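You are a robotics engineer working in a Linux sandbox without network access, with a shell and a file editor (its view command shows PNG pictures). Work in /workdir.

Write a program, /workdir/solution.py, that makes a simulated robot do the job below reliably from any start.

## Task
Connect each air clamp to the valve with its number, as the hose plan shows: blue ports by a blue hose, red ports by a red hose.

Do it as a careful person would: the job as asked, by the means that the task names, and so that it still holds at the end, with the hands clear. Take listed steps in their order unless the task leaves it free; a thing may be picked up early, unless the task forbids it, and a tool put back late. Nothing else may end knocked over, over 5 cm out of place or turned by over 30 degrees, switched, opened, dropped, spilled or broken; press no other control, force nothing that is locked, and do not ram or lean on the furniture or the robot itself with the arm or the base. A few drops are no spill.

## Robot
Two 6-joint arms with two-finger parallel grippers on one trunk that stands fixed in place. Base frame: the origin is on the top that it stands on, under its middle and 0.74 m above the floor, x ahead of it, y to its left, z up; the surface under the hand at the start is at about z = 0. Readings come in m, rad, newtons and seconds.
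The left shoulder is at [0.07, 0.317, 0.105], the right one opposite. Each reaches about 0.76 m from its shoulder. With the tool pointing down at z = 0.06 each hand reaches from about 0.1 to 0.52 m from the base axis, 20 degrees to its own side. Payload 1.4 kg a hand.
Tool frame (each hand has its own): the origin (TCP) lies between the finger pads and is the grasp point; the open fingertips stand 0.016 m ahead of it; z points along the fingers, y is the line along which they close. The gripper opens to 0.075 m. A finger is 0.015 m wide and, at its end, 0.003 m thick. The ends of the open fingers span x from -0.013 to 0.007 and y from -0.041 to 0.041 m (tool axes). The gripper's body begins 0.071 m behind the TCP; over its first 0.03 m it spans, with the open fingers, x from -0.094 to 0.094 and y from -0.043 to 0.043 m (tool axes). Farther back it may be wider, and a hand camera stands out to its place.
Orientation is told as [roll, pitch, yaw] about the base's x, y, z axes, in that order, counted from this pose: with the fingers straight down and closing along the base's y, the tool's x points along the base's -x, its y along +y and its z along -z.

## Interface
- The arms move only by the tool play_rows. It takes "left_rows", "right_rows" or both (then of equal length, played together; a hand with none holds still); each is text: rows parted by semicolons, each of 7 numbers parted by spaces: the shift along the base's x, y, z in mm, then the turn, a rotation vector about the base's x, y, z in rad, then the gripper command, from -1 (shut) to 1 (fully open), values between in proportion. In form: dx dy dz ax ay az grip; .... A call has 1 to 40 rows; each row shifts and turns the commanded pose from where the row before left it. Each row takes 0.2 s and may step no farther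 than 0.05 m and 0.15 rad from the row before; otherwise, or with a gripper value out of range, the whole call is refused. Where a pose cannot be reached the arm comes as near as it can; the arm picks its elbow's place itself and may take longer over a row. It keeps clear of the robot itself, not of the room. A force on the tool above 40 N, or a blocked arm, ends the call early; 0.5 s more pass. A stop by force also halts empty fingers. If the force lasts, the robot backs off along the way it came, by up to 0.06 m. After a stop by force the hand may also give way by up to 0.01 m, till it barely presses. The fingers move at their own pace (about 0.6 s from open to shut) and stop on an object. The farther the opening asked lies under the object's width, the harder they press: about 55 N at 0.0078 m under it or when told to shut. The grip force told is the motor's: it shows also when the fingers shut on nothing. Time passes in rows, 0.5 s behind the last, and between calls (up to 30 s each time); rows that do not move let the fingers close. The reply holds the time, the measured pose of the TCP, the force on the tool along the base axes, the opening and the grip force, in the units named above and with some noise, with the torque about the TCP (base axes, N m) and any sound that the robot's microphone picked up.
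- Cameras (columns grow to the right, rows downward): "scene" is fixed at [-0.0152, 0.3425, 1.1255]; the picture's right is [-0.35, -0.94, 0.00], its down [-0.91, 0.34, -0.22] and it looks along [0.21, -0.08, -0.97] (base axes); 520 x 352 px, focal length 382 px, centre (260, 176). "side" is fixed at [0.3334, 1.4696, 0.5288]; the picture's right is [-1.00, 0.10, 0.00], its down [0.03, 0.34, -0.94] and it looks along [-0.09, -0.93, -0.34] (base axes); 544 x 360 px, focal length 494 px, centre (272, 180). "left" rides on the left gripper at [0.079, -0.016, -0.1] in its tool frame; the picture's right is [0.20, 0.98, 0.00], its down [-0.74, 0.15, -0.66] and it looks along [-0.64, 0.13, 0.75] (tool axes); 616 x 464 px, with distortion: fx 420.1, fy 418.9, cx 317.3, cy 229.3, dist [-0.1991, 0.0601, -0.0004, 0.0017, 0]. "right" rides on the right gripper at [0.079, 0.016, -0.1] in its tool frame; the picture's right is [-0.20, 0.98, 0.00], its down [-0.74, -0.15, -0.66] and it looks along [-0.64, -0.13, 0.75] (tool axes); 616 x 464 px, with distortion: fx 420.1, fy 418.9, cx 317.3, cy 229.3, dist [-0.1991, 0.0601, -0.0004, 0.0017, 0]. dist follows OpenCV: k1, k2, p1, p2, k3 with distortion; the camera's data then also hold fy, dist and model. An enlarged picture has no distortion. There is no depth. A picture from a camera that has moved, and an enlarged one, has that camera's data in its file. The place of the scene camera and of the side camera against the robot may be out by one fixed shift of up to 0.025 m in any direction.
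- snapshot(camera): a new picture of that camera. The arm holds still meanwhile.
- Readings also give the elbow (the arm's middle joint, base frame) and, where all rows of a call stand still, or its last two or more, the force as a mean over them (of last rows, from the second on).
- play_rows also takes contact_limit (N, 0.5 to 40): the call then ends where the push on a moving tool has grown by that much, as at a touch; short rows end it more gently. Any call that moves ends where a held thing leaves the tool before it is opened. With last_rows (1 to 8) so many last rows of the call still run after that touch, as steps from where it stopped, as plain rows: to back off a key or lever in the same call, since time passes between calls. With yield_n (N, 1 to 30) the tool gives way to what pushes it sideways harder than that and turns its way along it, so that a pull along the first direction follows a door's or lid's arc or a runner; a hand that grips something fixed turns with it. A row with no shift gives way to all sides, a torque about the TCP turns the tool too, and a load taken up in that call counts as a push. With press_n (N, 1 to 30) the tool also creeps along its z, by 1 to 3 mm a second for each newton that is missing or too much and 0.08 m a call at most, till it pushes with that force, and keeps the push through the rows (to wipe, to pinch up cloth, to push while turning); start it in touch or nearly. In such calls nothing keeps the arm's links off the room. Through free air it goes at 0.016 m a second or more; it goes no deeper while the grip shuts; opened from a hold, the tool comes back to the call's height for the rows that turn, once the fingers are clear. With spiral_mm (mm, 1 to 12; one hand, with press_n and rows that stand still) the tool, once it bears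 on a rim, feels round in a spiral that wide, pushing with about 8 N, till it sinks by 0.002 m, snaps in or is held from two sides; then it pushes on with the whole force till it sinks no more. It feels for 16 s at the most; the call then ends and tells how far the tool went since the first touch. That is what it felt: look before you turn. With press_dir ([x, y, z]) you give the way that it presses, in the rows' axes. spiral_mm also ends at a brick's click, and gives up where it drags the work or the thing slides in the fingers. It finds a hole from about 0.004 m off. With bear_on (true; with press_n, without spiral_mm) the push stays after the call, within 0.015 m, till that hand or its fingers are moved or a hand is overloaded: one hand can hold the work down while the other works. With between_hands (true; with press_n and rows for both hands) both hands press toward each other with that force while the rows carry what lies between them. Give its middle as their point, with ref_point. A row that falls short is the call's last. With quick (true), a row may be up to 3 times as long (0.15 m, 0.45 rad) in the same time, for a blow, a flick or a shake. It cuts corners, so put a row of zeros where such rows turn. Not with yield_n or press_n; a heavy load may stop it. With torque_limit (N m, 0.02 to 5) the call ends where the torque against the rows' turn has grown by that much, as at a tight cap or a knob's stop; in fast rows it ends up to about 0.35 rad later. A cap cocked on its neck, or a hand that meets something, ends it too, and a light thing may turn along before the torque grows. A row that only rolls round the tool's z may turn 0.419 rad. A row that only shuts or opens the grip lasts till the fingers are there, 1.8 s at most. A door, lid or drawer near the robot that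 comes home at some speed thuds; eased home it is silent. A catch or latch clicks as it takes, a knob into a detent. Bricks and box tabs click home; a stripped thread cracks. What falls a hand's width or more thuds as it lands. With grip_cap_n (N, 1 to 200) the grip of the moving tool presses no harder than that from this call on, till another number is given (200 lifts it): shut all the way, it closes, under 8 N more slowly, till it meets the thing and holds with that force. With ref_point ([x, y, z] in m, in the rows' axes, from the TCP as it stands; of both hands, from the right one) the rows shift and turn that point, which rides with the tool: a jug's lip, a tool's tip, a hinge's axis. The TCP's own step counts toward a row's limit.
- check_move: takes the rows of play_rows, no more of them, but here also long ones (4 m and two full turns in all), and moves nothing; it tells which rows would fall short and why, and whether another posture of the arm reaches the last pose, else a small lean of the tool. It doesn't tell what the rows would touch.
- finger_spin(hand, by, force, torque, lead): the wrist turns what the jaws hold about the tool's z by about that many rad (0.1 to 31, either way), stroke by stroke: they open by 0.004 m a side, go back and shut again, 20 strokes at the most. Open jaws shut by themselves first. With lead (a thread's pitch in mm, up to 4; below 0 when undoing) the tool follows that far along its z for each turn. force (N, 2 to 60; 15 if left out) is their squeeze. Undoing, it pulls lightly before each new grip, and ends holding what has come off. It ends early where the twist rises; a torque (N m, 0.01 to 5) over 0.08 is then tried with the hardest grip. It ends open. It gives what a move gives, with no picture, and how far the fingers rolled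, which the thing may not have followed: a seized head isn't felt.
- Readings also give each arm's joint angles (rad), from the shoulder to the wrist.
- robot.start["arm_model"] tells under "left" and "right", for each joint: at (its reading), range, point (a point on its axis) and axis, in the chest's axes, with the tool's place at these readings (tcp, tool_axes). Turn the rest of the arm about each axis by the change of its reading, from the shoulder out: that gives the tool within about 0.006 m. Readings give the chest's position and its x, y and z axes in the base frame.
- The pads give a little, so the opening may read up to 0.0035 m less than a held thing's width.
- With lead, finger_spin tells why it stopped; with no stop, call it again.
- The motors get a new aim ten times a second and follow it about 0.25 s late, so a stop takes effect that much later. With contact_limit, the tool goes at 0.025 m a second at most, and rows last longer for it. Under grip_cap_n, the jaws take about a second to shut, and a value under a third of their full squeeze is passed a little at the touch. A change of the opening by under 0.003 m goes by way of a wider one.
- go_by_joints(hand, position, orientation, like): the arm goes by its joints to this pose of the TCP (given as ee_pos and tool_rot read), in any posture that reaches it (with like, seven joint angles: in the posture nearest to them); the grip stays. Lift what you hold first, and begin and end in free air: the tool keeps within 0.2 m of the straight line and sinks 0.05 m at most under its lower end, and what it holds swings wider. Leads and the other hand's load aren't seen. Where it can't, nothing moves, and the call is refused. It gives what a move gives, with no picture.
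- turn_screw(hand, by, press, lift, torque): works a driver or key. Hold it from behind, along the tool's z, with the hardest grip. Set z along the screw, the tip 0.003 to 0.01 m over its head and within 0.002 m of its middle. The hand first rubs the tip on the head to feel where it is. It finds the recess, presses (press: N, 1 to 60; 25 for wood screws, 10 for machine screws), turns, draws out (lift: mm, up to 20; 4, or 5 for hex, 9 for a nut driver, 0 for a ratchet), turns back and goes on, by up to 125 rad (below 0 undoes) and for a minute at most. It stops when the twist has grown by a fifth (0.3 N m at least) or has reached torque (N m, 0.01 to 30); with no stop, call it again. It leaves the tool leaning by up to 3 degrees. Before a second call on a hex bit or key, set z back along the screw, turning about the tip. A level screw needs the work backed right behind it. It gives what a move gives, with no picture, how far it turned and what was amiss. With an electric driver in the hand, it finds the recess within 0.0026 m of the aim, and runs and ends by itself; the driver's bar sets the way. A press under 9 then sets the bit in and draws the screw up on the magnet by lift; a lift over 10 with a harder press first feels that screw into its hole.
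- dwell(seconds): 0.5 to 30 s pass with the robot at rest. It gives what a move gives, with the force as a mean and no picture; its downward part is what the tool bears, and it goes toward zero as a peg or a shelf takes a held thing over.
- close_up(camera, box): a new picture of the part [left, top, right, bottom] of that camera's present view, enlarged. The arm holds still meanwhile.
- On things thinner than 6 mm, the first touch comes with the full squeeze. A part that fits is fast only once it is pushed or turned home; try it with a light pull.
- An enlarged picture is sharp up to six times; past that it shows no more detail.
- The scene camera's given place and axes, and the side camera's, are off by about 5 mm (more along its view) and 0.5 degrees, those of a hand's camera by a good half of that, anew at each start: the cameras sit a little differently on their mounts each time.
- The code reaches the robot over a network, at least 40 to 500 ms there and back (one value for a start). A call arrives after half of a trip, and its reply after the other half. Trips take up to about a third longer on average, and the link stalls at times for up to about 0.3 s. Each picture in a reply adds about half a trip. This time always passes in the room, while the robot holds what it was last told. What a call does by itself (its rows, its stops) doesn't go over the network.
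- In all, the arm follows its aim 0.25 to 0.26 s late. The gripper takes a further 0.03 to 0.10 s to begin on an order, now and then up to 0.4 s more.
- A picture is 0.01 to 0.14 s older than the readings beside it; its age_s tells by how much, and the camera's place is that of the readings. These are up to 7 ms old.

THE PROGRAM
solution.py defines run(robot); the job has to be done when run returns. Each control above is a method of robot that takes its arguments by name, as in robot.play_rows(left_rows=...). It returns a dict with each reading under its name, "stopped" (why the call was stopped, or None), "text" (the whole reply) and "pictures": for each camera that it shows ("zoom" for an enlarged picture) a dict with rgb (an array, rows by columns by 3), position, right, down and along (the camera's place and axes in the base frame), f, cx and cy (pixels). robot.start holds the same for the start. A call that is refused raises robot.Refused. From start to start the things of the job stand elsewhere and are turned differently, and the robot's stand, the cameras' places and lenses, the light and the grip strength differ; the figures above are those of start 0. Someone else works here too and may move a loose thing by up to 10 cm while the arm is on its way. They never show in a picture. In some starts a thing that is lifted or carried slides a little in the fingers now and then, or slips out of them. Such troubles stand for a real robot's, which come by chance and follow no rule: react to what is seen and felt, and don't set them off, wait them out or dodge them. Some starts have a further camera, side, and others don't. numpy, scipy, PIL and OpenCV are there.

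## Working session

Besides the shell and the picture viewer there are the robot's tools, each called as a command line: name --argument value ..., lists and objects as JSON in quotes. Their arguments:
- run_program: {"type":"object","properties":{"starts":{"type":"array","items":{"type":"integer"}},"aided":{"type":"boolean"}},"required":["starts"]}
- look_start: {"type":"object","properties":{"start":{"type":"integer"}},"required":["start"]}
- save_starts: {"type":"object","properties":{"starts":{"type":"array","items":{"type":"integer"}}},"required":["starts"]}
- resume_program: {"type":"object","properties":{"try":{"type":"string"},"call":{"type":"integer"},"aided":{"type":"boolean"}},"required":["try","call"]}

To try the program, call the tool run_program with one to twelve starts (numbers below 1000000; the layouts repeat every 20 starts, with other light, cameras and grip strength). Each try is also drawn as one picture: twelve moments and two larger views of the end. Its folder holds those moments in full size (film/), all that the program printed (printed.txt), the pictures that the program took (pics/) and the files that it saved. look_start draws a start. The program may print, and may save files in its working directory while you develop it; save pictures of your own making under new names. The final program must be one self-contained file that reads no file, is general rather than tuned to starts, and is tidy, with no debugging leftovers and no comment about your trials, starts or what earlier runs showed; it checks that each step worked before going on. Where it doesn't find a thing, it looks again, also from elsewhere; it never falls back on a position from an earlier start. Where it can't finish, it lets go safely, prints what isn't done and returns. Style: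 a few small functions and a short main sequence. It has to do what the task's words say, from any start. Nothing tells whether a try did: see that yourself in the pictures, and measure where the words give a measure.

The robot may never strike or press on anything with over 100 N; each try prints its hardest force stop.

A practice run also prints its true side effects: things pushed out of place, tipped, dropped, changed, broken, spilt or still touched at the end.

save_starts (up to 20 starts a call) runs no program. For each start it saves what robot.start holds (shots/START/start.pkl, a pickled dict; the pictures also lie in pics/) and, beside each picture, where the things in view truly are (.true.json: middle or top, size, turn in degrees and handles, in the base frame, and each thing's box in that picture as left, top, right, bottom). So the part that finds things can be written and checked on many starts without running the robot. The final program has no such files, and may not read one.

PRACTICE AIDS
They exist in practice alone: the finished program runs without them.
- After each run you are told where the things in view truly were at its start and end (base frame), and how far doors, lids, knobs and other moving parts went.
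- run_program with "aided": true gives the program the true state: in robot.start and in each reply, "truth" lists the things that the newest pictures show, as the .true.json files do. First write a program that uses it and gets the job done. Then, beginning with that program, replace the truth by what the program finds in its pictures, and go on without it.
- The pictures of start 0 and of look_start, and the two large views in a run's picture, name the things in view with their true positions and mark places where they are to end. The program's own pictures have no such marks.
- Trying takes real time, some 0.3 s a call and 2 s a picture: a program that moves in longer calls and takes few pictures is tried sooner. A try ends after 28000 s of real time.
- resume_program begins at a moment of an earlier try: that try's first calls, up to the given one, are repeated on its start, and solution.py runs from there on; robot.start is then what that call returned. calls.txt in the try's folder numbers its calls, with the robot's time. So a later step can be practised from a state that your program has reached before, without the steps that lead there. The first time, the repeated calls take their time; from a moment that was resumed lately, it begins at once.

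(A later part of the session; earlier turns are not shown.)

```bash
cd /workdir && cat > rs.py <<'E'
import sys,glob,re,numpy as np
for run in sorted(glob.glob('runs/%s*'%sys.argv[1])):
    out=None;w_=0
    for l in open(run+'/log.txt'):
        w=l.split()
        if len(w)<4: continue
        vec=lambda i=0: np.array(re.findall(r'\[([^\]]*)\]',l)[i].split(),float)
        m=re.search(r' w(\d+\.\d) g',l)
        if m: w_=float(m.group(1))
        if w[2]=='=====': key=''.join(re.findall(r"'(\w)\w+', (\d), '(\w)",l)[0])
        if w[2]=='lying': ly='(%.0f,%.0f)%.0f'%(*vec()[:2],np.degrees(np.arctan2(vec(1)[1],vec(1)[0])))
        if w[2]=='touch':
            if out and 'sd' in out: print(out)
            out='%s %s %s %s %s:'%(run[-3:],key,w[0],ly,'/'.join(l.split('skew')[1].split()[::2]))
        if out is None: continue
        if w[2]=='held' and 'RING' not in out:
            c=vec(); phi=float(l.split('phi')[1].split()[0]); a=np.radians(phi); ax=np.array([np.sin(a),0,np.cos(a)]); o=c-np.array([2.1,0,13.3])
            out+=' φ%.0f a%.0f d%.0f w%.0f%s'%(phi,o@ax,o@np.cross([0,1,0],ax),w_,'?' if float(l.split('support')[1].split()[0])<0.5 else '')
        if w[2]=='set': out+=' |sd(%.0f,%.0f)%s z%.0f'%(*vec()[:2],re.search(r' h(-?\d+)',l).group(1),vec(1)[2])
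        if w[2]=='reseat': out+=',%.0f'%vec()[2]
        if w[2]=='ring' and 'RING' not in out: out+=' RING'
        if w[2]=='FAILED': out+=' F(%s w%.0f)'%(w[-3],w_)
    if out and 'sd' in out: print(out)
E
python3 rs.py 034 | cut -c1-330 | head -75
```

```text
100 c1r 21 (-23,249)-101 10/28/0: φ63 a0 d-1 w14 φ66 a0 d-1 w14 RING |sd(-21,248)-80 z-4,-1 |sd(-22,252)-80 z-2,-1 |sd(-22,253)-80 z-3,-1 |sd(-22,253)-80 z-3,-1 F(between w14) |sd(-23,254)-80 z-3
100 v1b 294 (8,200)179 3/7/-10: φ75 a3 d2 w12 |sd(-91,260)180 z1,-1 φ58 a-0 d-0 w14 φ59 a0 d-1 w14 RING
100 c2r 340 (155,287)-103 0/-22/0: φ115 a4 d4 w14 |sd(99,260)-60 z10,12 F(on w0)
100 v2r 411 (-19,229)10 25/33/0: φ66 a2 d0 w14 |sd(-49,243)-20 z-4,0 φ54 a5 d-1 w14? F(between w14) |sd(-69,243)-20 z-1
100 v2r 436 (-52,235)21 30/33/0: φ65 a3 d-1 w13? |sd(-91,242)-10 z-5,-0 φ63 a6 d-2 w14 |sd(-115,243)-10 z-4,0 φ34 a7 d3 w12? F(between w12)
100 v2r 468 (-45,227)14 25/33/0: φ67 a3 d-0 w14 |sd(-70,244)-20 z-5,-0 φ62 a5 d-2 w14 φ62 a5 d-3 w14 RING
100 v2b 615 (-227,155)-149 5/26/-20: φ60 a0 d-4 w13 |sd(-193,226)-140 z-2,3 φ54 a4 d1 w12? |sd(-190,228)-140 z5,3 F(on w0)
100 c4r 676 (-19,-288)74 0/2/0: φ91 a3 d5 w14 |sd(-24,-303)40 z0,4 F(on w3)
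100 v4r 732 (-59,-233)164 0/7/0: φ85 a-0 d3 w14 |sd(-116,-279)-170 z-0,1 φ60 a-2 d-1 w14 φ60 a-2 d-1 w14 RING
100 c4b 776 (69,-282)100 5/-12/0: φ105 a3 d4 w14 |sd(19,-242)50 z12,1 φ65 a2 d-0 w14? φ66 a2 d-0 w14? RING |sd(-3,-219)40 z-3,-0 |sd(-9,-228)40 z-2,-0 |sd(-9,-227)40 z-3,-0 F(between w14) |sd(-8,-224)40 z8
100 c4b 874 (3,-211)49 0/33/0: φ66 a-3 d-0 w14 |sd(-4,-223)40 z-2,2 φ55 a3 d-1 w14 φ59 a3 d-2 w14 RING
100 v4b 933 (33,-242)-23 35/33/0: φ68 a5 d1 w12? |sd(8,-243)20 z-3,1 φ67 a5 d-1 w14 |sd(-12,-244)20 z-3,1 φ58 a7 d-1 w14 |sd(-16,-245)20 z-3,0 φ60 a9 d-1 w14 |sd(-18,-246)20 z-3,0 φ67 a10 d-1 w12? F(between w12) |sd(-16,-246)20 z-3
100 v4b 984 (5,-246)-27 35/33/0: φ75 a5 d-0 w12 |sd(-11,-244)20 z-3,2 F(on w0)
100 v4b 1008 (20,-243)-23 35/33/0: φ75 a3 d1 w12? |sd(-9,-243)20 z-4,0 F(on w2)
100 v4b 1032 (12,-244)-24 35/32/0: φ66 a3 d0 w12? |sd(-10,-244)20 z-4,1 φ68 a6 d-0 w12? |sd(-13,-244)20 z-3,1 φ52 a7 d1 w12? |sd(-15,-246)20 z-2,1 φ70 a9 d-2 w12 |sd(-15,-245)20 z-4,2 F(on w2)
101 c1r 19 (-15,266)-123 0/7/0: φ84 a-0 d3 w14 |sd(-0,244)-80 z-4,-1 φ57 a2 d0 w14 φ59 a2 d-0 w14 RING
101 v1r 64 (-171,206)-171 20/32/0: φ61 a-1 d-0 w14 φ67 a-1 d-0 w14 RING |sd(58,246)-70 z-2,3 F(between w13) |sd(37,249)-70 z1
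101 v1r 97 (29,264)-93 0/7/0: φ85 a-1 d5 w14 |sd(19,263)-70 z-2,2 φ63 a-0 d-1 w14 φ63 a-0 d-2 w14 RING
101 c1b 153 (198,234)41 45/-21/20: φ-167 a0 d-5 w12? F(between w12) |sd(-1,342)110 z-1
102 c1b 89 (72,274)-92 15/28/0: φ61 a-6 d-1 w14 |sd(79,282)-60 z-3,2 φ55 a2 d-1 w14 φ56 a2 d-2 w14 RING
102 v1b 126 (-11,218)177 5/12/0: φ81 a1 d2 w14 |sd(-55,260)180 z-4,1 φ49 a-10 d-1 w14? |sd(-81,260)180 z-1,1 φ57 a0 d-0 w14? F(between w14) |sd(-70,260)180 z-2
102 c2r 213 (178,296)-80 9/26/-20: φ65 a3 d-3 w12? |sd(94,290)-60 z-1,3 F(on w0)
102 v2r 264 (48,229)11 35/33/0: φ68 a2 d-1 w14 |sd(32,245)-30 z-4,2 φ56 a4 d-0 w12 |sd(9,246)-30 z-0,-0 φ66 a5 d-0 w14 |sd(10,247)-30 z-3,1 φ57 a6 d-2 w14 |sd(7,247)-30 z-3,-0 φ68 a8 d-1 w14 F(between w14) |sd(7,248)-30 z-4
102 v2r 332 (9,216)9 25/33/0: φ66 a5 d-1 w12 |sd(-32,223)-20 z-3,0 φ63 a8 d-2 w14 |sd(-36,225)-20 z-3,1 φ60 a9 d-2 w14? |sd(-37,225)-20 z-3,1 φ59 a11 d-1 w12 |sd(-39,226)-20 z-1,0 F(on w2)
102 v2r 376 (-8,219)15 30/32/0: φ67 a4 d-0 w12 |sd(-32,223)-20 z-4,1 φ70 a4 d-1 w14 |sd(-30,224)-20 z-4,2 φ56 a7 d-1 w14? |sd(-35,224)-20 z-2,2 F(on w0)
103 v1b 233 (-12,224)176 0/17/0: φ75 a-0 d2 w14 |sd(-54,279)170 z-1,2 φ62 a-0 d-0 w14 φ62 a-0 d-0 w14 RING
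103 c2r 299 (216,261)-88 15/26/-20: φ52 a4 d-3 w12? |sd(114,271)-60 z1,3 φ94 a8 d-6 w14? |sd(116,269)-60 z7,5 F(on w2)
103 v2r 380 (-8,230)2 15/32/0: φ65 a2 d0 w12? |sd(-30,243)-20 z-3,1 φ67 a4 d0 w14 |sd(-31,244)-20 z-3,0 φ64 a4 d0 w14? φ66 a4 d0 w14 RING
103 c4r 513 (-19,-285)84 0/2/0: φ88 a1 d4 w14 |sd(-23,-323)40 z1,5 F(on w2)
103 c4b 602 (60,-271)91 0/-7/0: φ100 a2 d5 w14 |sd(-1,-242)60 z0,4 φ53 a-1 d-1 w14 φ56 a-0 d-2 w14 RING
103 v4b 656 (18,-215)-18 35/33/0: φ72 a2 d-0 w14 |sd(-8,-223)20 z-3,1 φ66 a4 d-1 w14 |sd(-11,-223)20 z-4,1 φ67 a5 d-2 w14 |sd(-12,-224)20 z-4,1 φ63 a7 d-1 w14 |sd(-14,-225)20 z-2,1 φ62 a8 d-1 w14 F(between w14) |sd(-16,-225)20 z-2
103 v4b 708 (4,-222)-16 25/28/0: φ66 a5 d-0 w13 |sd(-12,-224)20 z-4,1 φ64 a7 d-1 w14 |sd(-14,-225)20 z-2,1 φ57 a8 d-1 w14 |sd(-16,-226)20 z-2,1 φ65 a8 d-2 w12 |sd(-16,-226)20 z-1,1 φ61 a10 d-1 w12? F(between w12) |sd(-18,-226)20 z-1
103 v4b 760 (4,-222)-14 25/27/0: φ67 a4 d0 w14 |sd(-11,-223)20 z-3,1 φ65 a5 d-0 w14 |sd(-13,-225)20 z-3,1 φ61 a7 d-1 w14 |sd(-15,-225)20 z-2,1 φ64 a8 d-1 w14 |sd(-16,-225)20 z-2,1 φ65 a9 d-2 w14 F(between w14) |sd(-16,-225)20 z-3
103 c3r 852 (179,-256)99 10/-27/0: φ119 a2 d5 w14? |sd(102,-239)50 z1,3 φ53 a3 d-0 w14? φ60 a4 d-2 w14 RING
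103 c3b 932 (-150,-271)96 0/12/0: φ79 a1 d3 w14 |sd(-124,-285)50 z0,5 φ56 a6 d-2 w14? |sd(-109,-272)50 z1,4 φ56 a7 d-1 w14 |sd(-110,-272)50 z1,3 φ58 a8 d-1 w14 |sd(-111,-274)50 z0,4 φ58 a9 d-1 w14 F(between w14) |sd(-111,-273)50 z-0
105 c1r 23 (-23,294)-98 0/12/0: φ79 a-1 d2 w14 |sd(-2,304)-60 z-2,2 φ58 a4 d-1 w14 φ59 a4 d-2 w14 RING
105 v1b 139 (-8,206)-163 1/12/-10: φ75 a1 d2 w12 |sd(-94,223)-160 z1,2 φ59 a1 d-1 w14 φ60 a1 d-2 w14 RING
105 c2r 184 (202,258)-108 0/-12/-10: φ106 a2 d2 w12 |sd(139,240)-60 z2,4 φ59 a-4 d-3 w14 φ59 a-4 d-3 w14 RING |sd(-158,225)-110 z-1,2
105 v2r 237 (-7,223)12 30/33/0: φ55 a4 d-1 w14? φ55 a4 d-3 w14 RING |sd(-107,243)-170 z1,6 |sd(-112,241)-170 z-3,2 |sd(-137,242)-170 z-0,2 F(between w12) |sd(-131,242)-170 z-1
105 v2r 286 (-99,237)-97 0/28/0: φ66 a-1 d2 w12 |sd(-100,247)-90 z-1,1 φ62 a-2 d0 w12 |sd(-100,247)-90 z-2,2 φ64 a-3 d1 w12 |sd(-100,246)-90 z-1,2 φ63 a-4 d1 w12 |sd(-100,245)-90 z-1,2 φ62 a-3 d1 w12 F(between w12) |sd(-100,246)-90 z-2
105 v2r 335 (-97,242)-73 0/33/0: φ61 a2 d1 w12 |sd(-104,250)-70 z-1,1 φ56 a-0 d0 w12 |sd(-103,248)-70 z-1,1 φ61 a-0 d0 w12 |sd(-103,248)-70 z-2,1 φ60 a-2 d0 w12 |sd(-102,246)-70 z-2,1 φ63 a-3 d1 w12 F(between w12) |sd(-102,246)-70 z-2
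105 v2r 387 (-101,242)-68 0/33/0: φ60 a1 d1 w12 |sd(-103,249)-70 z-1,1 φ57 a-1 d0 w12 |sd(-103,248)-70 z-2,1 φ62 a-1 d0 w12 |sd(-103,247)-70 z-2,1 φ59 a-3 d-1 w12 |sd(-102,246)-70 z-1,2 φ61 a-3 d0 w12? F(between w12) |sd(-102,245)-70 z-2
105 v2r 439 (-102,241)-76 0/33/0: φ63 a2 d1 w12 |sd(-102,250)-80 z-2,2 φ60 a-1 d1 w12 |sd(-101,248)-80 z-1,1 φ62 a-2 d0 w12 |sd(-101,247)-80 z-2,1 φ62 a-3 d1 w12 |sd(-102,246)-80 z-2,1 φ50 a-5 d0 w12? F(between w12) |sd(-101,244)-80 z-1
106 c1b 112 (60,269)-86 10/27/0: φ77 a-1 d1 w14 |sd(59,264)-70 z-3,2 φ70 a2 d-1 w14 |sd(36,269)-70 z-1,3 φ55 a2 d-1 w13 φ63 a3 d-3 w13 RING |sd(-110,223)-160 z9,15 |sd(-106,226)-160 z16,6 F(between w14) |sd(-111,223)-160 z-5
106 c1b 192 (-113,291)-54 0/32/0: φ62 a3 d-1 w12 |sd(-88,308)-50 z1,1 φ65 a2 d-1 w14 φ68 a3 d-1 w14 RING |sd(-22,250)-80 z-5,2 |sd(-22,252)-80 z-4,1 |sd(-23,254)-80 z-3,1 F(between w12) |sd(-22,252)-80 z-3
106 c1b 251 (-123,310)113 0/12/0: φ81 a1 d3 w14 |sd(-117,335)120 z-1,1 φ58 a-4 d1 w13 φ59 a-3 d1 w12 RING |sd(38,245)-70 z1,2 |sd(39,242)-70 z2,2 F(between w14) |sd(37,249)-70 z-1 F(was w75) F(was w75)
107 c1b 85 (71,276)-91 0/7/0: φ86 a1 d3 w14 |sd(78,284)-60 z-2,2 φ60 a5 d-2 w14? φ60 a5 d-3 w14 RING |sd(-150,231)-130 z-2,2 |sd(-108,225)-150 z-3,1 |sd(-115,222)-150 z-3,1 F(between w12) |sd(-132,225)-150 z-2
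107 c1b 158 (-2,243)156 0/22/0: φ78 a-1 d1 w12 |sd(-17,298)150 z-1,4 φ73 a-1 d0 w14 |sd(-15,297)150 z-2,3 φ68 a-1 d-1 w14 |sd(-14,297)150 z-2,3 φ70 a-1 d-1 w14 |sd(-14,296)150 z-3,3 φ69 a0 d-1 w14 F(between w14) |sd(-14,296)150 z-2
107 c1b 210 (-21,300)157 0/27/0: φ71 a-1 d-0 w14 |sd(-15,297)150 z-2,3 φ67 a-1 d-1 w14 |sd(-14,296)150 z-2,3 φ69 a-1 d-0 w14 |sd(-14,296)150 z-3,3 φ69 a0 d-1 w14 |sd(-14,296)150 z-2,2 φ65 a-2 d-0 w14 F(between w14) |sd(-15,297)150 z-2
107 c1b 260 (-22,302)151 0/28/0: φ68 a-2 d-0 w14 |sd(-15,297)150 z-2,2 φ63 a-1 d-1 w14 φ64 a-1 d-1 w14 RING
107 v1b 320 (-1,202)-169 5/7/-20: φ65 a2 d-1 w12 |sd(-91,223)-160 z-3,2 φ60 a-1 d-1 w14 φ63 a-1 d-1 w14? RING
107 c2r 361 (162,307)-75 15/27/-10: φ57 a3 d-2 w12 |sd(131,327)-40 z-0,3 φ93 a6 d-5 w14? |sd(115,346)-40 z6,1 φ58 a4 d-1 w14 φ59 a5 d-1 w14 RING
107 c4r 500 (-45,-240)97 0/7/0: φ86 a0 d3 w14 |sd(-22,-243)60 z-2,3 φ59 a3 d-1 w14 φ60 a3 d-2 w14 RING
107 v4r 537 (-87,-222)168 0/17/0: φ76 a0 d2 w14 |sd(-154,-241)170 z-2,1 φ59 a2 d-1 w14 φ59 a2 d-1 w14 RING
107 c4b 580 (73,-298)94 0/-17/0: φ110 a2 d4 w14 |sd(20,-261)50 z1,4 φ59 a1 d-1 w14 φ60 a1 d-2 w14 RING
107 v4b 619 (44,-241)-23 40/32/0: φ53 a4 d1 w12 |sd(8,-245)20 z4,2 φ62 a7 d-2 w14 |sd(-16,-245)20 z-2,1 φ66 a8 d-1 w14 |sd(-35,-245)20 z-3,3 φ11 a2 d2 w14? F(between w14) |sd(-49,-243)20 z0
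107 v4b 663 (-24,-246)-30 40/33/0: φ64 a1 d-0 w12 |sd(-49,-262)10 z-2,2 φ66 a3 d-1 w14 |sd(-71,-261)10 z-3,2 φ67 a5 d-2 w14 |sd(-93,-262)10 z-4,2 φ66 a8 d-1 w14 |sd(-116,-262)10 z-2,3 φ95 a8 d-7 w13? F(between w13) |sd(-129,-261)10 z4
107 v4b 714 (-114,-262)-74 39/2/10: φ96 a6 d3 w13 |sd(-115,-315)-140 z1,3 φ76 a5 d-1 w12 |sd(-111,-313)-140 z-1,3 φ70 a9 d-2 w12 |sd(-108,-310)-140 z-1,2 φ73 a8 d-2 w12 |sd(-109,-310)-140 z-2,3 φ72 a8 d-1 w12 F(between w12) |sd(-109,-310)-140 z-2
107 v4b 765 (-109,-321)-97 25/27/0: φ72 a4 d1 w13 |sd(-93,-332)-130 z-2,2 φ66 a4 d-1 w12 |sd(-93,-330)-130 z-2,2 φ63 a5 d-1 w12 |sd(-91,-330)-130 z-2,1 φ65 a3 d-1 w14 |sd(-92,-331)-130 z-2,2 φ63 a2 d-1 w14 F(between w14) |sd(-93,-332)-130 z-2
107 v4b 816 (-82,-339)-84 30/33/0: φ68 a3 d-0 w12 |sd(-74,-331)-120 z-2,2 φ72 a1 d1 w12 |sd(-56,-333)-120 z-2,2 φ69 a3 d-1 w14 |sd(-55,-331)-120 z-2,1 φ62 a1 d-1 w14 φ62 a2 d-1 w14 RING
107 c3r 875 (188,-285)90 0/-32/10: φ124 a5 d2 w14 |sd(61,-260)50 z1,5 F(on w0)
107 v3r 926 (-11,-210)1 20/33/0: φ66 a1 d-1 w14 |sd(-29,-223)20 z-4,1 φ66 a3 d-1 w14 |sd(-51,-224)20 z-3,2 φ65 a5 d-1 w14 |sd(-72,-224)20 z-3,2 φ64 a7 d-2 w14 |sd(-74,-224)20 z-2,2 φ64 a8 d-2 w14? F(between w14) |sd(-76,-224)20 z-2
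107 v3r 978 (-31,-212)-5 25/33/0: φ72 a3 d-1 w14 |sd(-49,-223)20 z-2,3 F(of w0)
108 v1b 142 (-5,204)-168 1/7/-20: φ81 a3 d0 w12 |sd(-73,260)180 z1,2 φ57 a0 d-0 w13? F(between w13) |sd(-71,278)170 z0
108 c2r 202 (219,273)-96 0/-7/-20: φ99 a2 d1 w12 |sd(138,243)-60 z2,2 φ60 a2 d-1 w14 φ60 a2 d-2 w14 RING
108 c4r 335 (-12,-244)88 0/7/0: φ84 a-1 d4 w14 |sd(-2,-243)60 z1,3 φ58 a-1 d0 w14 φ59 a-1 d-0 w14 RING
108 v4r 371 (-64,-212)155 0/17/0: φ74 a0 d1 w14 |sd(-154,-222)160 z-1,4 φ58 a-5 d-2 w14 |sd(-177,-222)160 z-1,2 φ52 a-12 d-1 w14 |sd(-183,-219)160 z1,3 φ58 a-10 d-2 w14 |sd(-181,-220)160 z-0,3 φ56 a-6 d-1 w14 F(between w14) |sd(-198,-221)160 z1
108 c4b 464 (75,-276)84 0/-12/0: φ105 a3 d5 w14 |sd(-1,-242)50 z1,3 φ60 a0 d-1 w14 φ60 a0 d-1 w14 RING
108 v4b 531 (38,-228)-22 40/32/0: φ77 a3 d1 w13 |sd(12,-243)20 z-2,3 φ65 a9 d-2 w12 |sd(-16,-245)20 z-0,3 F(on w2)
108 v4b 564 (24,-235)-29 45/33/0: φ51 a5 d1 w12 |sd(7,-244)20 z5,2 φ58 a8 d-2 w12 |sd(-16,-246)20 z1,2 φ63 a8 d-0 w12 |sd(-14,-249)30 z-0,2 φ64 a9 d-1 w14 |sd(-15,-248)30 z-1,2 φ64 a7 d-1 w14 F(between w14) |sd(-14,-248)30 z-1
108 v4b 621 (8,-248)-28 40/32/0: φ53 a6 d0 w12 |sd(-14,-266)20 z6,3 φ64 a8 d-1 w14 |sd(-15,-265)20 z-1,2 φ60 a9 d-1 w14 |sd(-16,-266)20 z-0,2 φ64 a10 d-1 w12 |sd(-17,-266)20 z-0,4 F(on w2)
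108 v4b 669 (17,-265)-29 40/33/0: φ75 a2 d0 w12 |sd(-8,-263)20 z-0,4 F(on w0)
108 v4b 693 (30,-251)-30 45/32/0: φ76 a6 d-0 w12 |sd(9,-264)20 z-2,3 F(on w2)
109 v1b 146 (-4,251)148 5/22/0: φ69 a2 d0 w14 |sd(-32,295)150 z-1,2 φ60 a-1 d-0 w14 φ60 a-1 d-1 w14 RING
109 v2b 285 (-200,150)-159 20/26/-20: φ61 a3 d-4 w12 |sd(-191,228)-140 z-1,2 φ67 a3 d0 w12 |sd(-191,247)-140 z-1,3 φ65 a5 d-0 w13 |sd(-190,248)-140 z-1,2 φ62 a6 d-0 w14 |sd(-188,249)-140 z-0,2 φ62 a6 d-1 w14 F(between w14) |sd(-189,250)-140 z-1
```

```bash
cd /workdir && awk '$1>=196 && $1<=216' runs/034_start101/log.txt | cut -c1-200; echo; awk '$1>=105 && $1<=124' runs/034_start110/log.txt | cut -c1-200; echo;  awk '$1>=136 && $1<=150' runs/034_start104/log.txt | cut -c1-200; echo;  awk '$1>=568 && $1<=582' runs/034_start109/log.txt | cut -c1-200; echo;  awk '$1>=207 && $1<=235' runs/034_start100/log.txt | cut -c1-200
```

```text
 196  323.9 standing ('clamp', 1, 'blue') [-0.35 -1.11  0.53] 0.70 [ -3.1 122.4  50.7] tilt 2
 196  323.9 ===== ('valve', 1, 'blue')
 197  326.6    . 1 p [-22.5  85.6  95.1] h234 b-50 F [0.0, 0.3, 0.4] M [-0.04, -0.04, -0.01] w74.6 g0   
 198  331.5    . 20 p [-115.1  201.3  218.9] h345 b19 F [1.6, 0.4, -1.2] M [0.02, -0.01, 0.01] w74.6 g0   
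 199  331.5 survey b(-167,267,8)-99 b(-206,276,8)-99
 200  334.9    . 5 p [-39.1 246.5 218.8] h330 b29 F [-0.8, -0.8, -1.0] M [-0.02, 0.03, 0.06] w74.6 g0   
 201  334.9 survey b(-167,267,8)-99 b(-206,276,8)-99 b(22,246,8)119 r(130,285,8)-106
 202  344.5    . 31 p [ 24.1 245.2  54.2] h123 b-7 F [0.1, -0.3, 0.7] M [0.02, 0.05, 0.02] w40.0 g0   
 203  344.5 lying [ 21.5 247.7   7.5] [-0.5   0.87  0.04] 0.79 TRUE [0.374, 0.499, 0.007] yaw 31.0 tilt 89 | true-mine [-11.7  -9.1  -5. ] mine 30/92
 204  349.3    . 11 p [ 21.6 247.5  49.7] h120 b-23 F [0.1, -1.0, 0.7] M [-0.03, 0.0, 0.03] w40.0 g0   
 205  349.3 lying [ 20.8 249.5   9.1] [-0.5   0.87  0.03] 0.81 TRUE [0.374, 0.499, 0.007] yaw 31.0 tilt 89 | true-mine [-10.9 -10.9  -6.6] mine 30/92
 206  354.1    . 11 p [ 22.8 252.3  55.7] h125 b-7 F [1.1, 0.7, 1.6] M [0.01, 0.06, -0.02] w40.0 g0   
 207  354.1 lying [ 21.4 248.2   7.9] [-0.5   0.87  0.03] 0.81 TRUE [0.374, 0.499, 0.007] yaw 31.0 tilt 89 | true-mine [-11.6  -9.6  -5.4] mine 30/92
 208  358.4    . 11 p [ 21.7 247.7  53.1] h120 b-23 F [-0.2, 0.5, -0.1] M [-0.04, -0.04, -0.03] w40.0 g0   
 209  358.4 lying [ 20.4 249.7   8.7] [-0.5   0.87  0.03] 0.80 TRUE [0.374, 0.499, 0.007] yaw 31.0 tilt 89 | true-mine [-10.6 -11.1  -6.2] mine 30/92
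 209  358.4 FAILED ('valve', 1, 'blue') the plug is out of reach
 212  361.5    . 1 p [ 21.8 248.1  52.6] h120 b-22 F [-2.5, -0.8, 0.1] M [-0.01, 0.0, 0.0] w30.0 g0   
 213  362.6    . 2 p [ 21.2 246.9  90.9] h120 b-22 F [-0.9, -0.2, -1.2] M [-0.02, -0.03, -0.02] w30.0 g0   
 213  362.6 ===== ('valve', 1, 'blue')
 214  364.0    . 1 p [ 21.8 247.1  91.8] h120 b-22 F [-1.1, -0.3, -0.4] M [0.06, 0.0, -0.02] w75.0 g0   
 215  367.3    . 12 p [-140.7  217.5  220.9] h90 b30 F [0.3, -0.2, 0.2] M [0.03, -0.01, 0.0] w75.0 g0   
 216  367.3 survey b(19,244,8)120 b(-169,266,8)-102 b(-208,275,8)-102

 105  152.2 standing ('clamp', 1, 'blue') [ 0.43  0.64 -0.01] 0.75 [  9.2 123.6  47.7] tilt 2
 105  152.2 ===== ('valve', 1, 'blue')
 106  154.2    . 1 p [-8.5 83.7 93.8] h245 b-55 F [2.4, -0.4, 0.3] M [0.02, -0.03, -0.15] w74.5 g0   
 107  158.8    . 19 p [-123.   194.9  217.3] h343 b20 F [0.0, 0.9, 0.1] M [0.03, 0.01, 0.03] w74.8 g0   
 108  158.8 survey b(-18,218,8)174 b(-216,251,8)-82 b(-176,256,8)-81
 109  166.3    . 26 p [-15.5 215.3  53. ] h175 b-12 F [0.8, -0.1, 0.5] M [-0.02, 0.02, 0.02] w39.8 g0   
 110  166.3 lying [-19.5 218.1   8.7] [-1.    0.05  0.05] 0.84 TRUE [0.331, 0.465, 0.007] yaw -93.0 tilt 90 | true-mine [ 1.21 -7.8  -9.25] mine 87/93
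 111  170.0    . 11 p [-13.9 218.3  56.1] h182 b17 F [0.2, -0.5, 1.3] M [0.01, 0.04, -0.01] w39.8 g0   
 112  170.0 lying [-20.6 218.    6.5] [-1.    0.06  0.02] 0.87 TRUE [0.331, 0.465, 0.007] yaw -93.0 tilt 90 | true-mine [ 2.39 -7.72 -6.89] mine 87/91
 113  173.9    . 11 p [-21.4 219.   48.6] h177 b-12 F [1.5, 1.7, 0.0] M [0.01, 0.05, 0.01] w39.8 g0   
 114  173.9 lying [-19.4 218.3   8.5] [-1.    0.05  0.04] 0.84 TRUE [0.331, 0.465, 0.007] yaw -93.0 tilt 90 | true-mine [ 1.17 -7.97 -9.02] mine 87/92
 115  178.1    . 11 p [-12.9 218.5  54.9] h182 b17 F [0.5, 0.0, 0.6] M [-0.03, 0.04, -0.01] w39.8 g0   
 116  178.1 lying [-19.7 218.4   5.3] [-1.    0.06  0.  ] 0.88 TRUE [0.331, 0.465, 0.007] yaw -93.0 tilt 90 | true-mine [ 1.47 -8.17 -5.55] mine 86/90
 116  178.1 FAILED ('valve', 1, 'blue') the plug is out of reach
 119  180.1    . 1 p [-13.3 218.5  53.9] h182 b17 F [-2.2, -0.4, -0.4] M [-0.03, -0.01, 0.03] w29.4 g0   
 120  180.9    . 1 p [-10.8 217.5  91.3] h182 b12 F [0.9, 1.1, -0.2] M [0.05, 0.0, -0.01] w29.4 g0   
 120  180.9 ===== ('valve', 1, 'blue')
 121  182.1    . 1 p [-11.  217.7  93.5] h182 b12 F [0.2, -0.6, 0.3] M [0.01, -0.01, 0.03] w74.5 g0   
 122  187.8    . 25 p [-156.3  208.   220.5] h345 b28 F [0.2, -0.3, 0.6] M [0.04, 0.02, -0.01] w74.5 g0   
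 123  187.8 survey b(-18,218,8)174 b(-217,251,8)-83 b(-177,256,8)-81
 124  195.7    . 26 p [-12.6 217.8  53.8] h180 b18 F [-1.0, -0.4, 0.7] M [-0.01, 0.04, -0.03] w39.4 g0   

 136  182.5 standing ('clamp', 1, 'blue') [ 0.16 -0.08  0.15] 0.52 [  3.9 128.6  47.9] tilt 3
 136  182.5 ===== ('valve', 1, 'blue')
 137  184.5    . 1 p [-41.6 110.4  90.5] h199 b-47 F [1.8, 0.7, 0.7] M [-0.03, -0.02, -0.03] w74.5 g0   
 138  189.9    . 24 p [-153.1  208.5  220.6] h345 b29 F [0.8, 0.1, 0.1] M [0.01, 0.05, -0.04] w74.5 g0   
 139  189.9 survey b(-261,198,8)-67 b(-223,212,8)-67
 140  192.9    . 6 p [-37.1 240.2 221.3] h330 b30 F [-1.3, -1.4, -1.2] M [0.0, -0.01, -0.04] w74.5 g0   
 141  192.9 survey b(-261,198,8)-67 b(-223,212,8)-67
 142  196.1    . 7 p [-173.7  343.2  226.1] h0 b29 F [-1.1, 0.6, 0.9] M [0.0, 0.0, -0.02] w74.5 g0   
 143  196.1 survey b(-261,198,8)-67 b(-223,212,8)-67
 144  196.1 survey b(-261,198,8)-67 b(-223,212,8)-67
 145  201.3    . 11 p [-89.2  67.3 222.7] h300 b20 F [0.6, -0.1, 1.3] M [-0.03, -0.05, 0.01] w74.5 g0   
 146  201.3 survey b(-261,198,8)-67 b(-223,212,8)-67
 147  204.9    . 9 p [ 68.  248.3 219.2] h330 b28 F [-0.9, -0.7, -1.2] M [0.03, 0.0, 0.01] w74.5 g0   
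 148  204.9 survey b(-261,198,8)-67 b(-223,212,8)-67 r(145,288,8)-84 r(185,293,8)-84
 149  207.8    . 6 p [ 19.6 390.  219.5] h345 b29 F [0.4, -0.7, 0.3] M [0.01, -0.02, 0.02] w74.5 g0   
 150  207.8 survey b(-261,198,8)-67 b(-223,212,8)-67 r(145,288,8)-84 r(185,293,8)-84 b(16,200,8)155

 568  895.6 standing ('clamp', 4, 'blue') [ 0.1  -0.17  0.41] 0.53 [111.2  29.4  48.8] tilt 2
 568  895.6 ===== ('valve', 4, 'blue')
 569  898.2    . 1 p [-20.2 -87.5  93.7] h126 b-45 F [0.7, -0.2, 1.0] M [0.01, 0.06, 0.02] w75.1 g0   
 570  903.1    . 20 p [ -23.3 -230.2  220.6] h240 b29 F [-2.5, 0.5, -1.8] M [-0.03, -0.04, 0.03] w75.1 g0   
 571  903.1 survey b(-122,-290,8)70 b(-160,-277,8)69
 572  906.7    . 6 p [-144.4 -202.1  221.1] h240 b30 F [1.1, -0.3, 0.4] M [0.0, 0.02, -0.04] w75.1 g0   
 573  906.7 survey b(-122,-290,8)70 b(-160,-277,8)69
 574  910.8    . 8 p [-47.6 -72.6 224.1] h285 b30 F [0.1, -0.6, 0.4] M [-0.03, -0.01, 0.01] w75.1 g0   
 575  910.8 survey b(-122,-290,8)70 b(-160,-277,8)69
 576  915.3    . 11 p [-161.6 -335.8  219.8] h225 b29 F [-1.0, 0.9, -1.5] M [0.01, 0.04, 0.0] w75.1 g0   
 577  915.3 survey b(-122,-290,8)70 b(-160,-277,8)69 b(17,-190,13)-129
 578  921.7    . 17 p [   8.6 -201.5   59.2] h207 b-43 F [-0.8, 1.2, 0.2] M [-0.04, -0.04, -0.02] w39.8 g0   
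 579  921.7 FAILED ('valve', 4, 'blue') the plug is not where it was
 582  923.6    . 1 p [   8.7 -201.1   59. ] h207 b-43 F [-0.4, -0.3, 0.2] M [0.0, -0.02, -0.03] w30.0 g0   

 207  285.8 standing ('clamp', 1, 'blue') [-0.69 -0.39  0.35] 0.69 [  4.6 123.7  48.4] tilt 2
 207  285.8 ===== ('valve', 1, 'blue')
 208  288.2    . 1 p [-43.5 109.9  88.6] h200 b-49 F [-0.6, 0.7, -1.8] M [0.02, -0.05, 0.01] w75.1 g0   
 209  293.7    . 24 p [-154.1  210.8  221.1] h345 b29 F [0.3, -1.2, -0.2] M [0.04, 0.03, -0.03] w75.1 g0   
 210  293.7 survey 
 211  297.0    . 6 p [-39.6 244.8 221.8] h330 b30 F [-0.4, -1.1, -0.4] M [0.01, -0.03, -0.03] w75.1 g0   
 212  297.0 survey b(12,202,8)176
 213  300.6    . 7 p [-172.7  343.7  223. ] h360 b29 F [0.4, 0.3, -1.4] M [0.01, -0.05, 0.03] w75.1 g0   
 214  300.6 survey b(12,202,8)176 b(-189,158,8)-94 b(-229,164,8)-97
 215  309.2    . 29 p [ 15.8 203.   55. ] h176 b7 F [-0.5, -0.4, 5.0] M [-0.05, -0.01, 0.1] w39.7 g1   
 216  309.2 lying [ 11.3 203.5   6. ] [-0.97 -0.04 -0.24] 0.81 TRUE [0.362, 0.451, 0.009] yaw -68.0 tilt 78 | true-mine [-4.08 -5.48 -2.07] mine -268/76
 217  311.9    . 3 p [ 11.3 197.1  48.2] h184 b3 F [3.2, 6.2, 26.3] M [-0.31, -0.27, 0.11] w23.3 g2   
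 218  313.1    . 2 p [  8.5 192.5  51.2] h185 b3 F [0.8, 2.0, 10.5] M [-0.13, -0.11, 0.0] w23.2 g1  stopped in row 2 (left hand): the force on the tool passed its limit at 44 N (the readings 
 218  313.1 FAILED ('valve', 1, 'blue') the hand met something
 221  315.3    . 1 p [  8.5 192.1  52.8] h185 b3 F [0.1, 0.0, 0.8] M [-0.03, 0.04, -0.01] w29.8 g0   
 222  316.1    . 1 p [ 12.2 198.1  83.3] h182 b-2 F [0.8, 0.6, -1.2] M [0.01, 0.01, 0.07] w29.8 g0   
 222  316.1 ===== ('valve', 1, 'blue')
 223  317.2    . 1 p [ 12.2 203.   81.9] h181 b-3 F [1.9, 2.5, 0.1] M [0.07, 0.05, 0.02] w74.7 g0   
 224  322.9    . 24 p [-154.5  205.2  223.2] h346 b29 F [0.9, 1.0, 0.9] M [0.02, 0.03, 0.04] w74.8 g0   
 225  322.9 survey 
 226  326.4    . 6 p [-37.  243.9 223.5] h330 b29 F [-0.2, -0.1, -1.0] M [-0.01, 0.01, -0.01] w74.8 g0   
 227  326.4 survey r(119,304,8)-85
 228  330.1    . 7 p [-174.   343.8  219.2] h1 b29 F [-0.3, -1.4, -1.0] M [-0.01, -0.01, 0.0] w74.8 g0   
 229  330.1 survey r(119,304,8)-85 b(-189,158,8)-95 b(-228,164,8)-97
 230  334.2    . 10 p [-101.5   89.   224.9] h315 b28 F [1.0, -0.2, 0.9] M [0.0, -0.03, 0.01] w74.8 g0   
 231  334.2 survey r(119,304,8)-85 b(-189,158,8)-95 b(-228,164,8)-97 r(159,294,8)-101
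 232  334.2 survey r(119,304,8)-85 b(-189,158,8)-95 b(-228,164,8)-97 r(159,294,8)-101
 233  338.7    . 8 p [ 37.4 269.5 212.5] h329 b38 F [-0.1, 0.7, 0.3] M [-0.02, 0.05, -0.01] w74.8 g0   
 234  338.7 survey r(119,304,8)-85 b(-189,158,8)-95 b(-228,164,8)-97 r(159,294,8)-101
 235  342.0    . 6 p [-18.3 403.3 217.2] h345 b39 F [-1.2, -3.0, -0.8] M [0.0, 0.0, 0.02] w74.8 g0   
```

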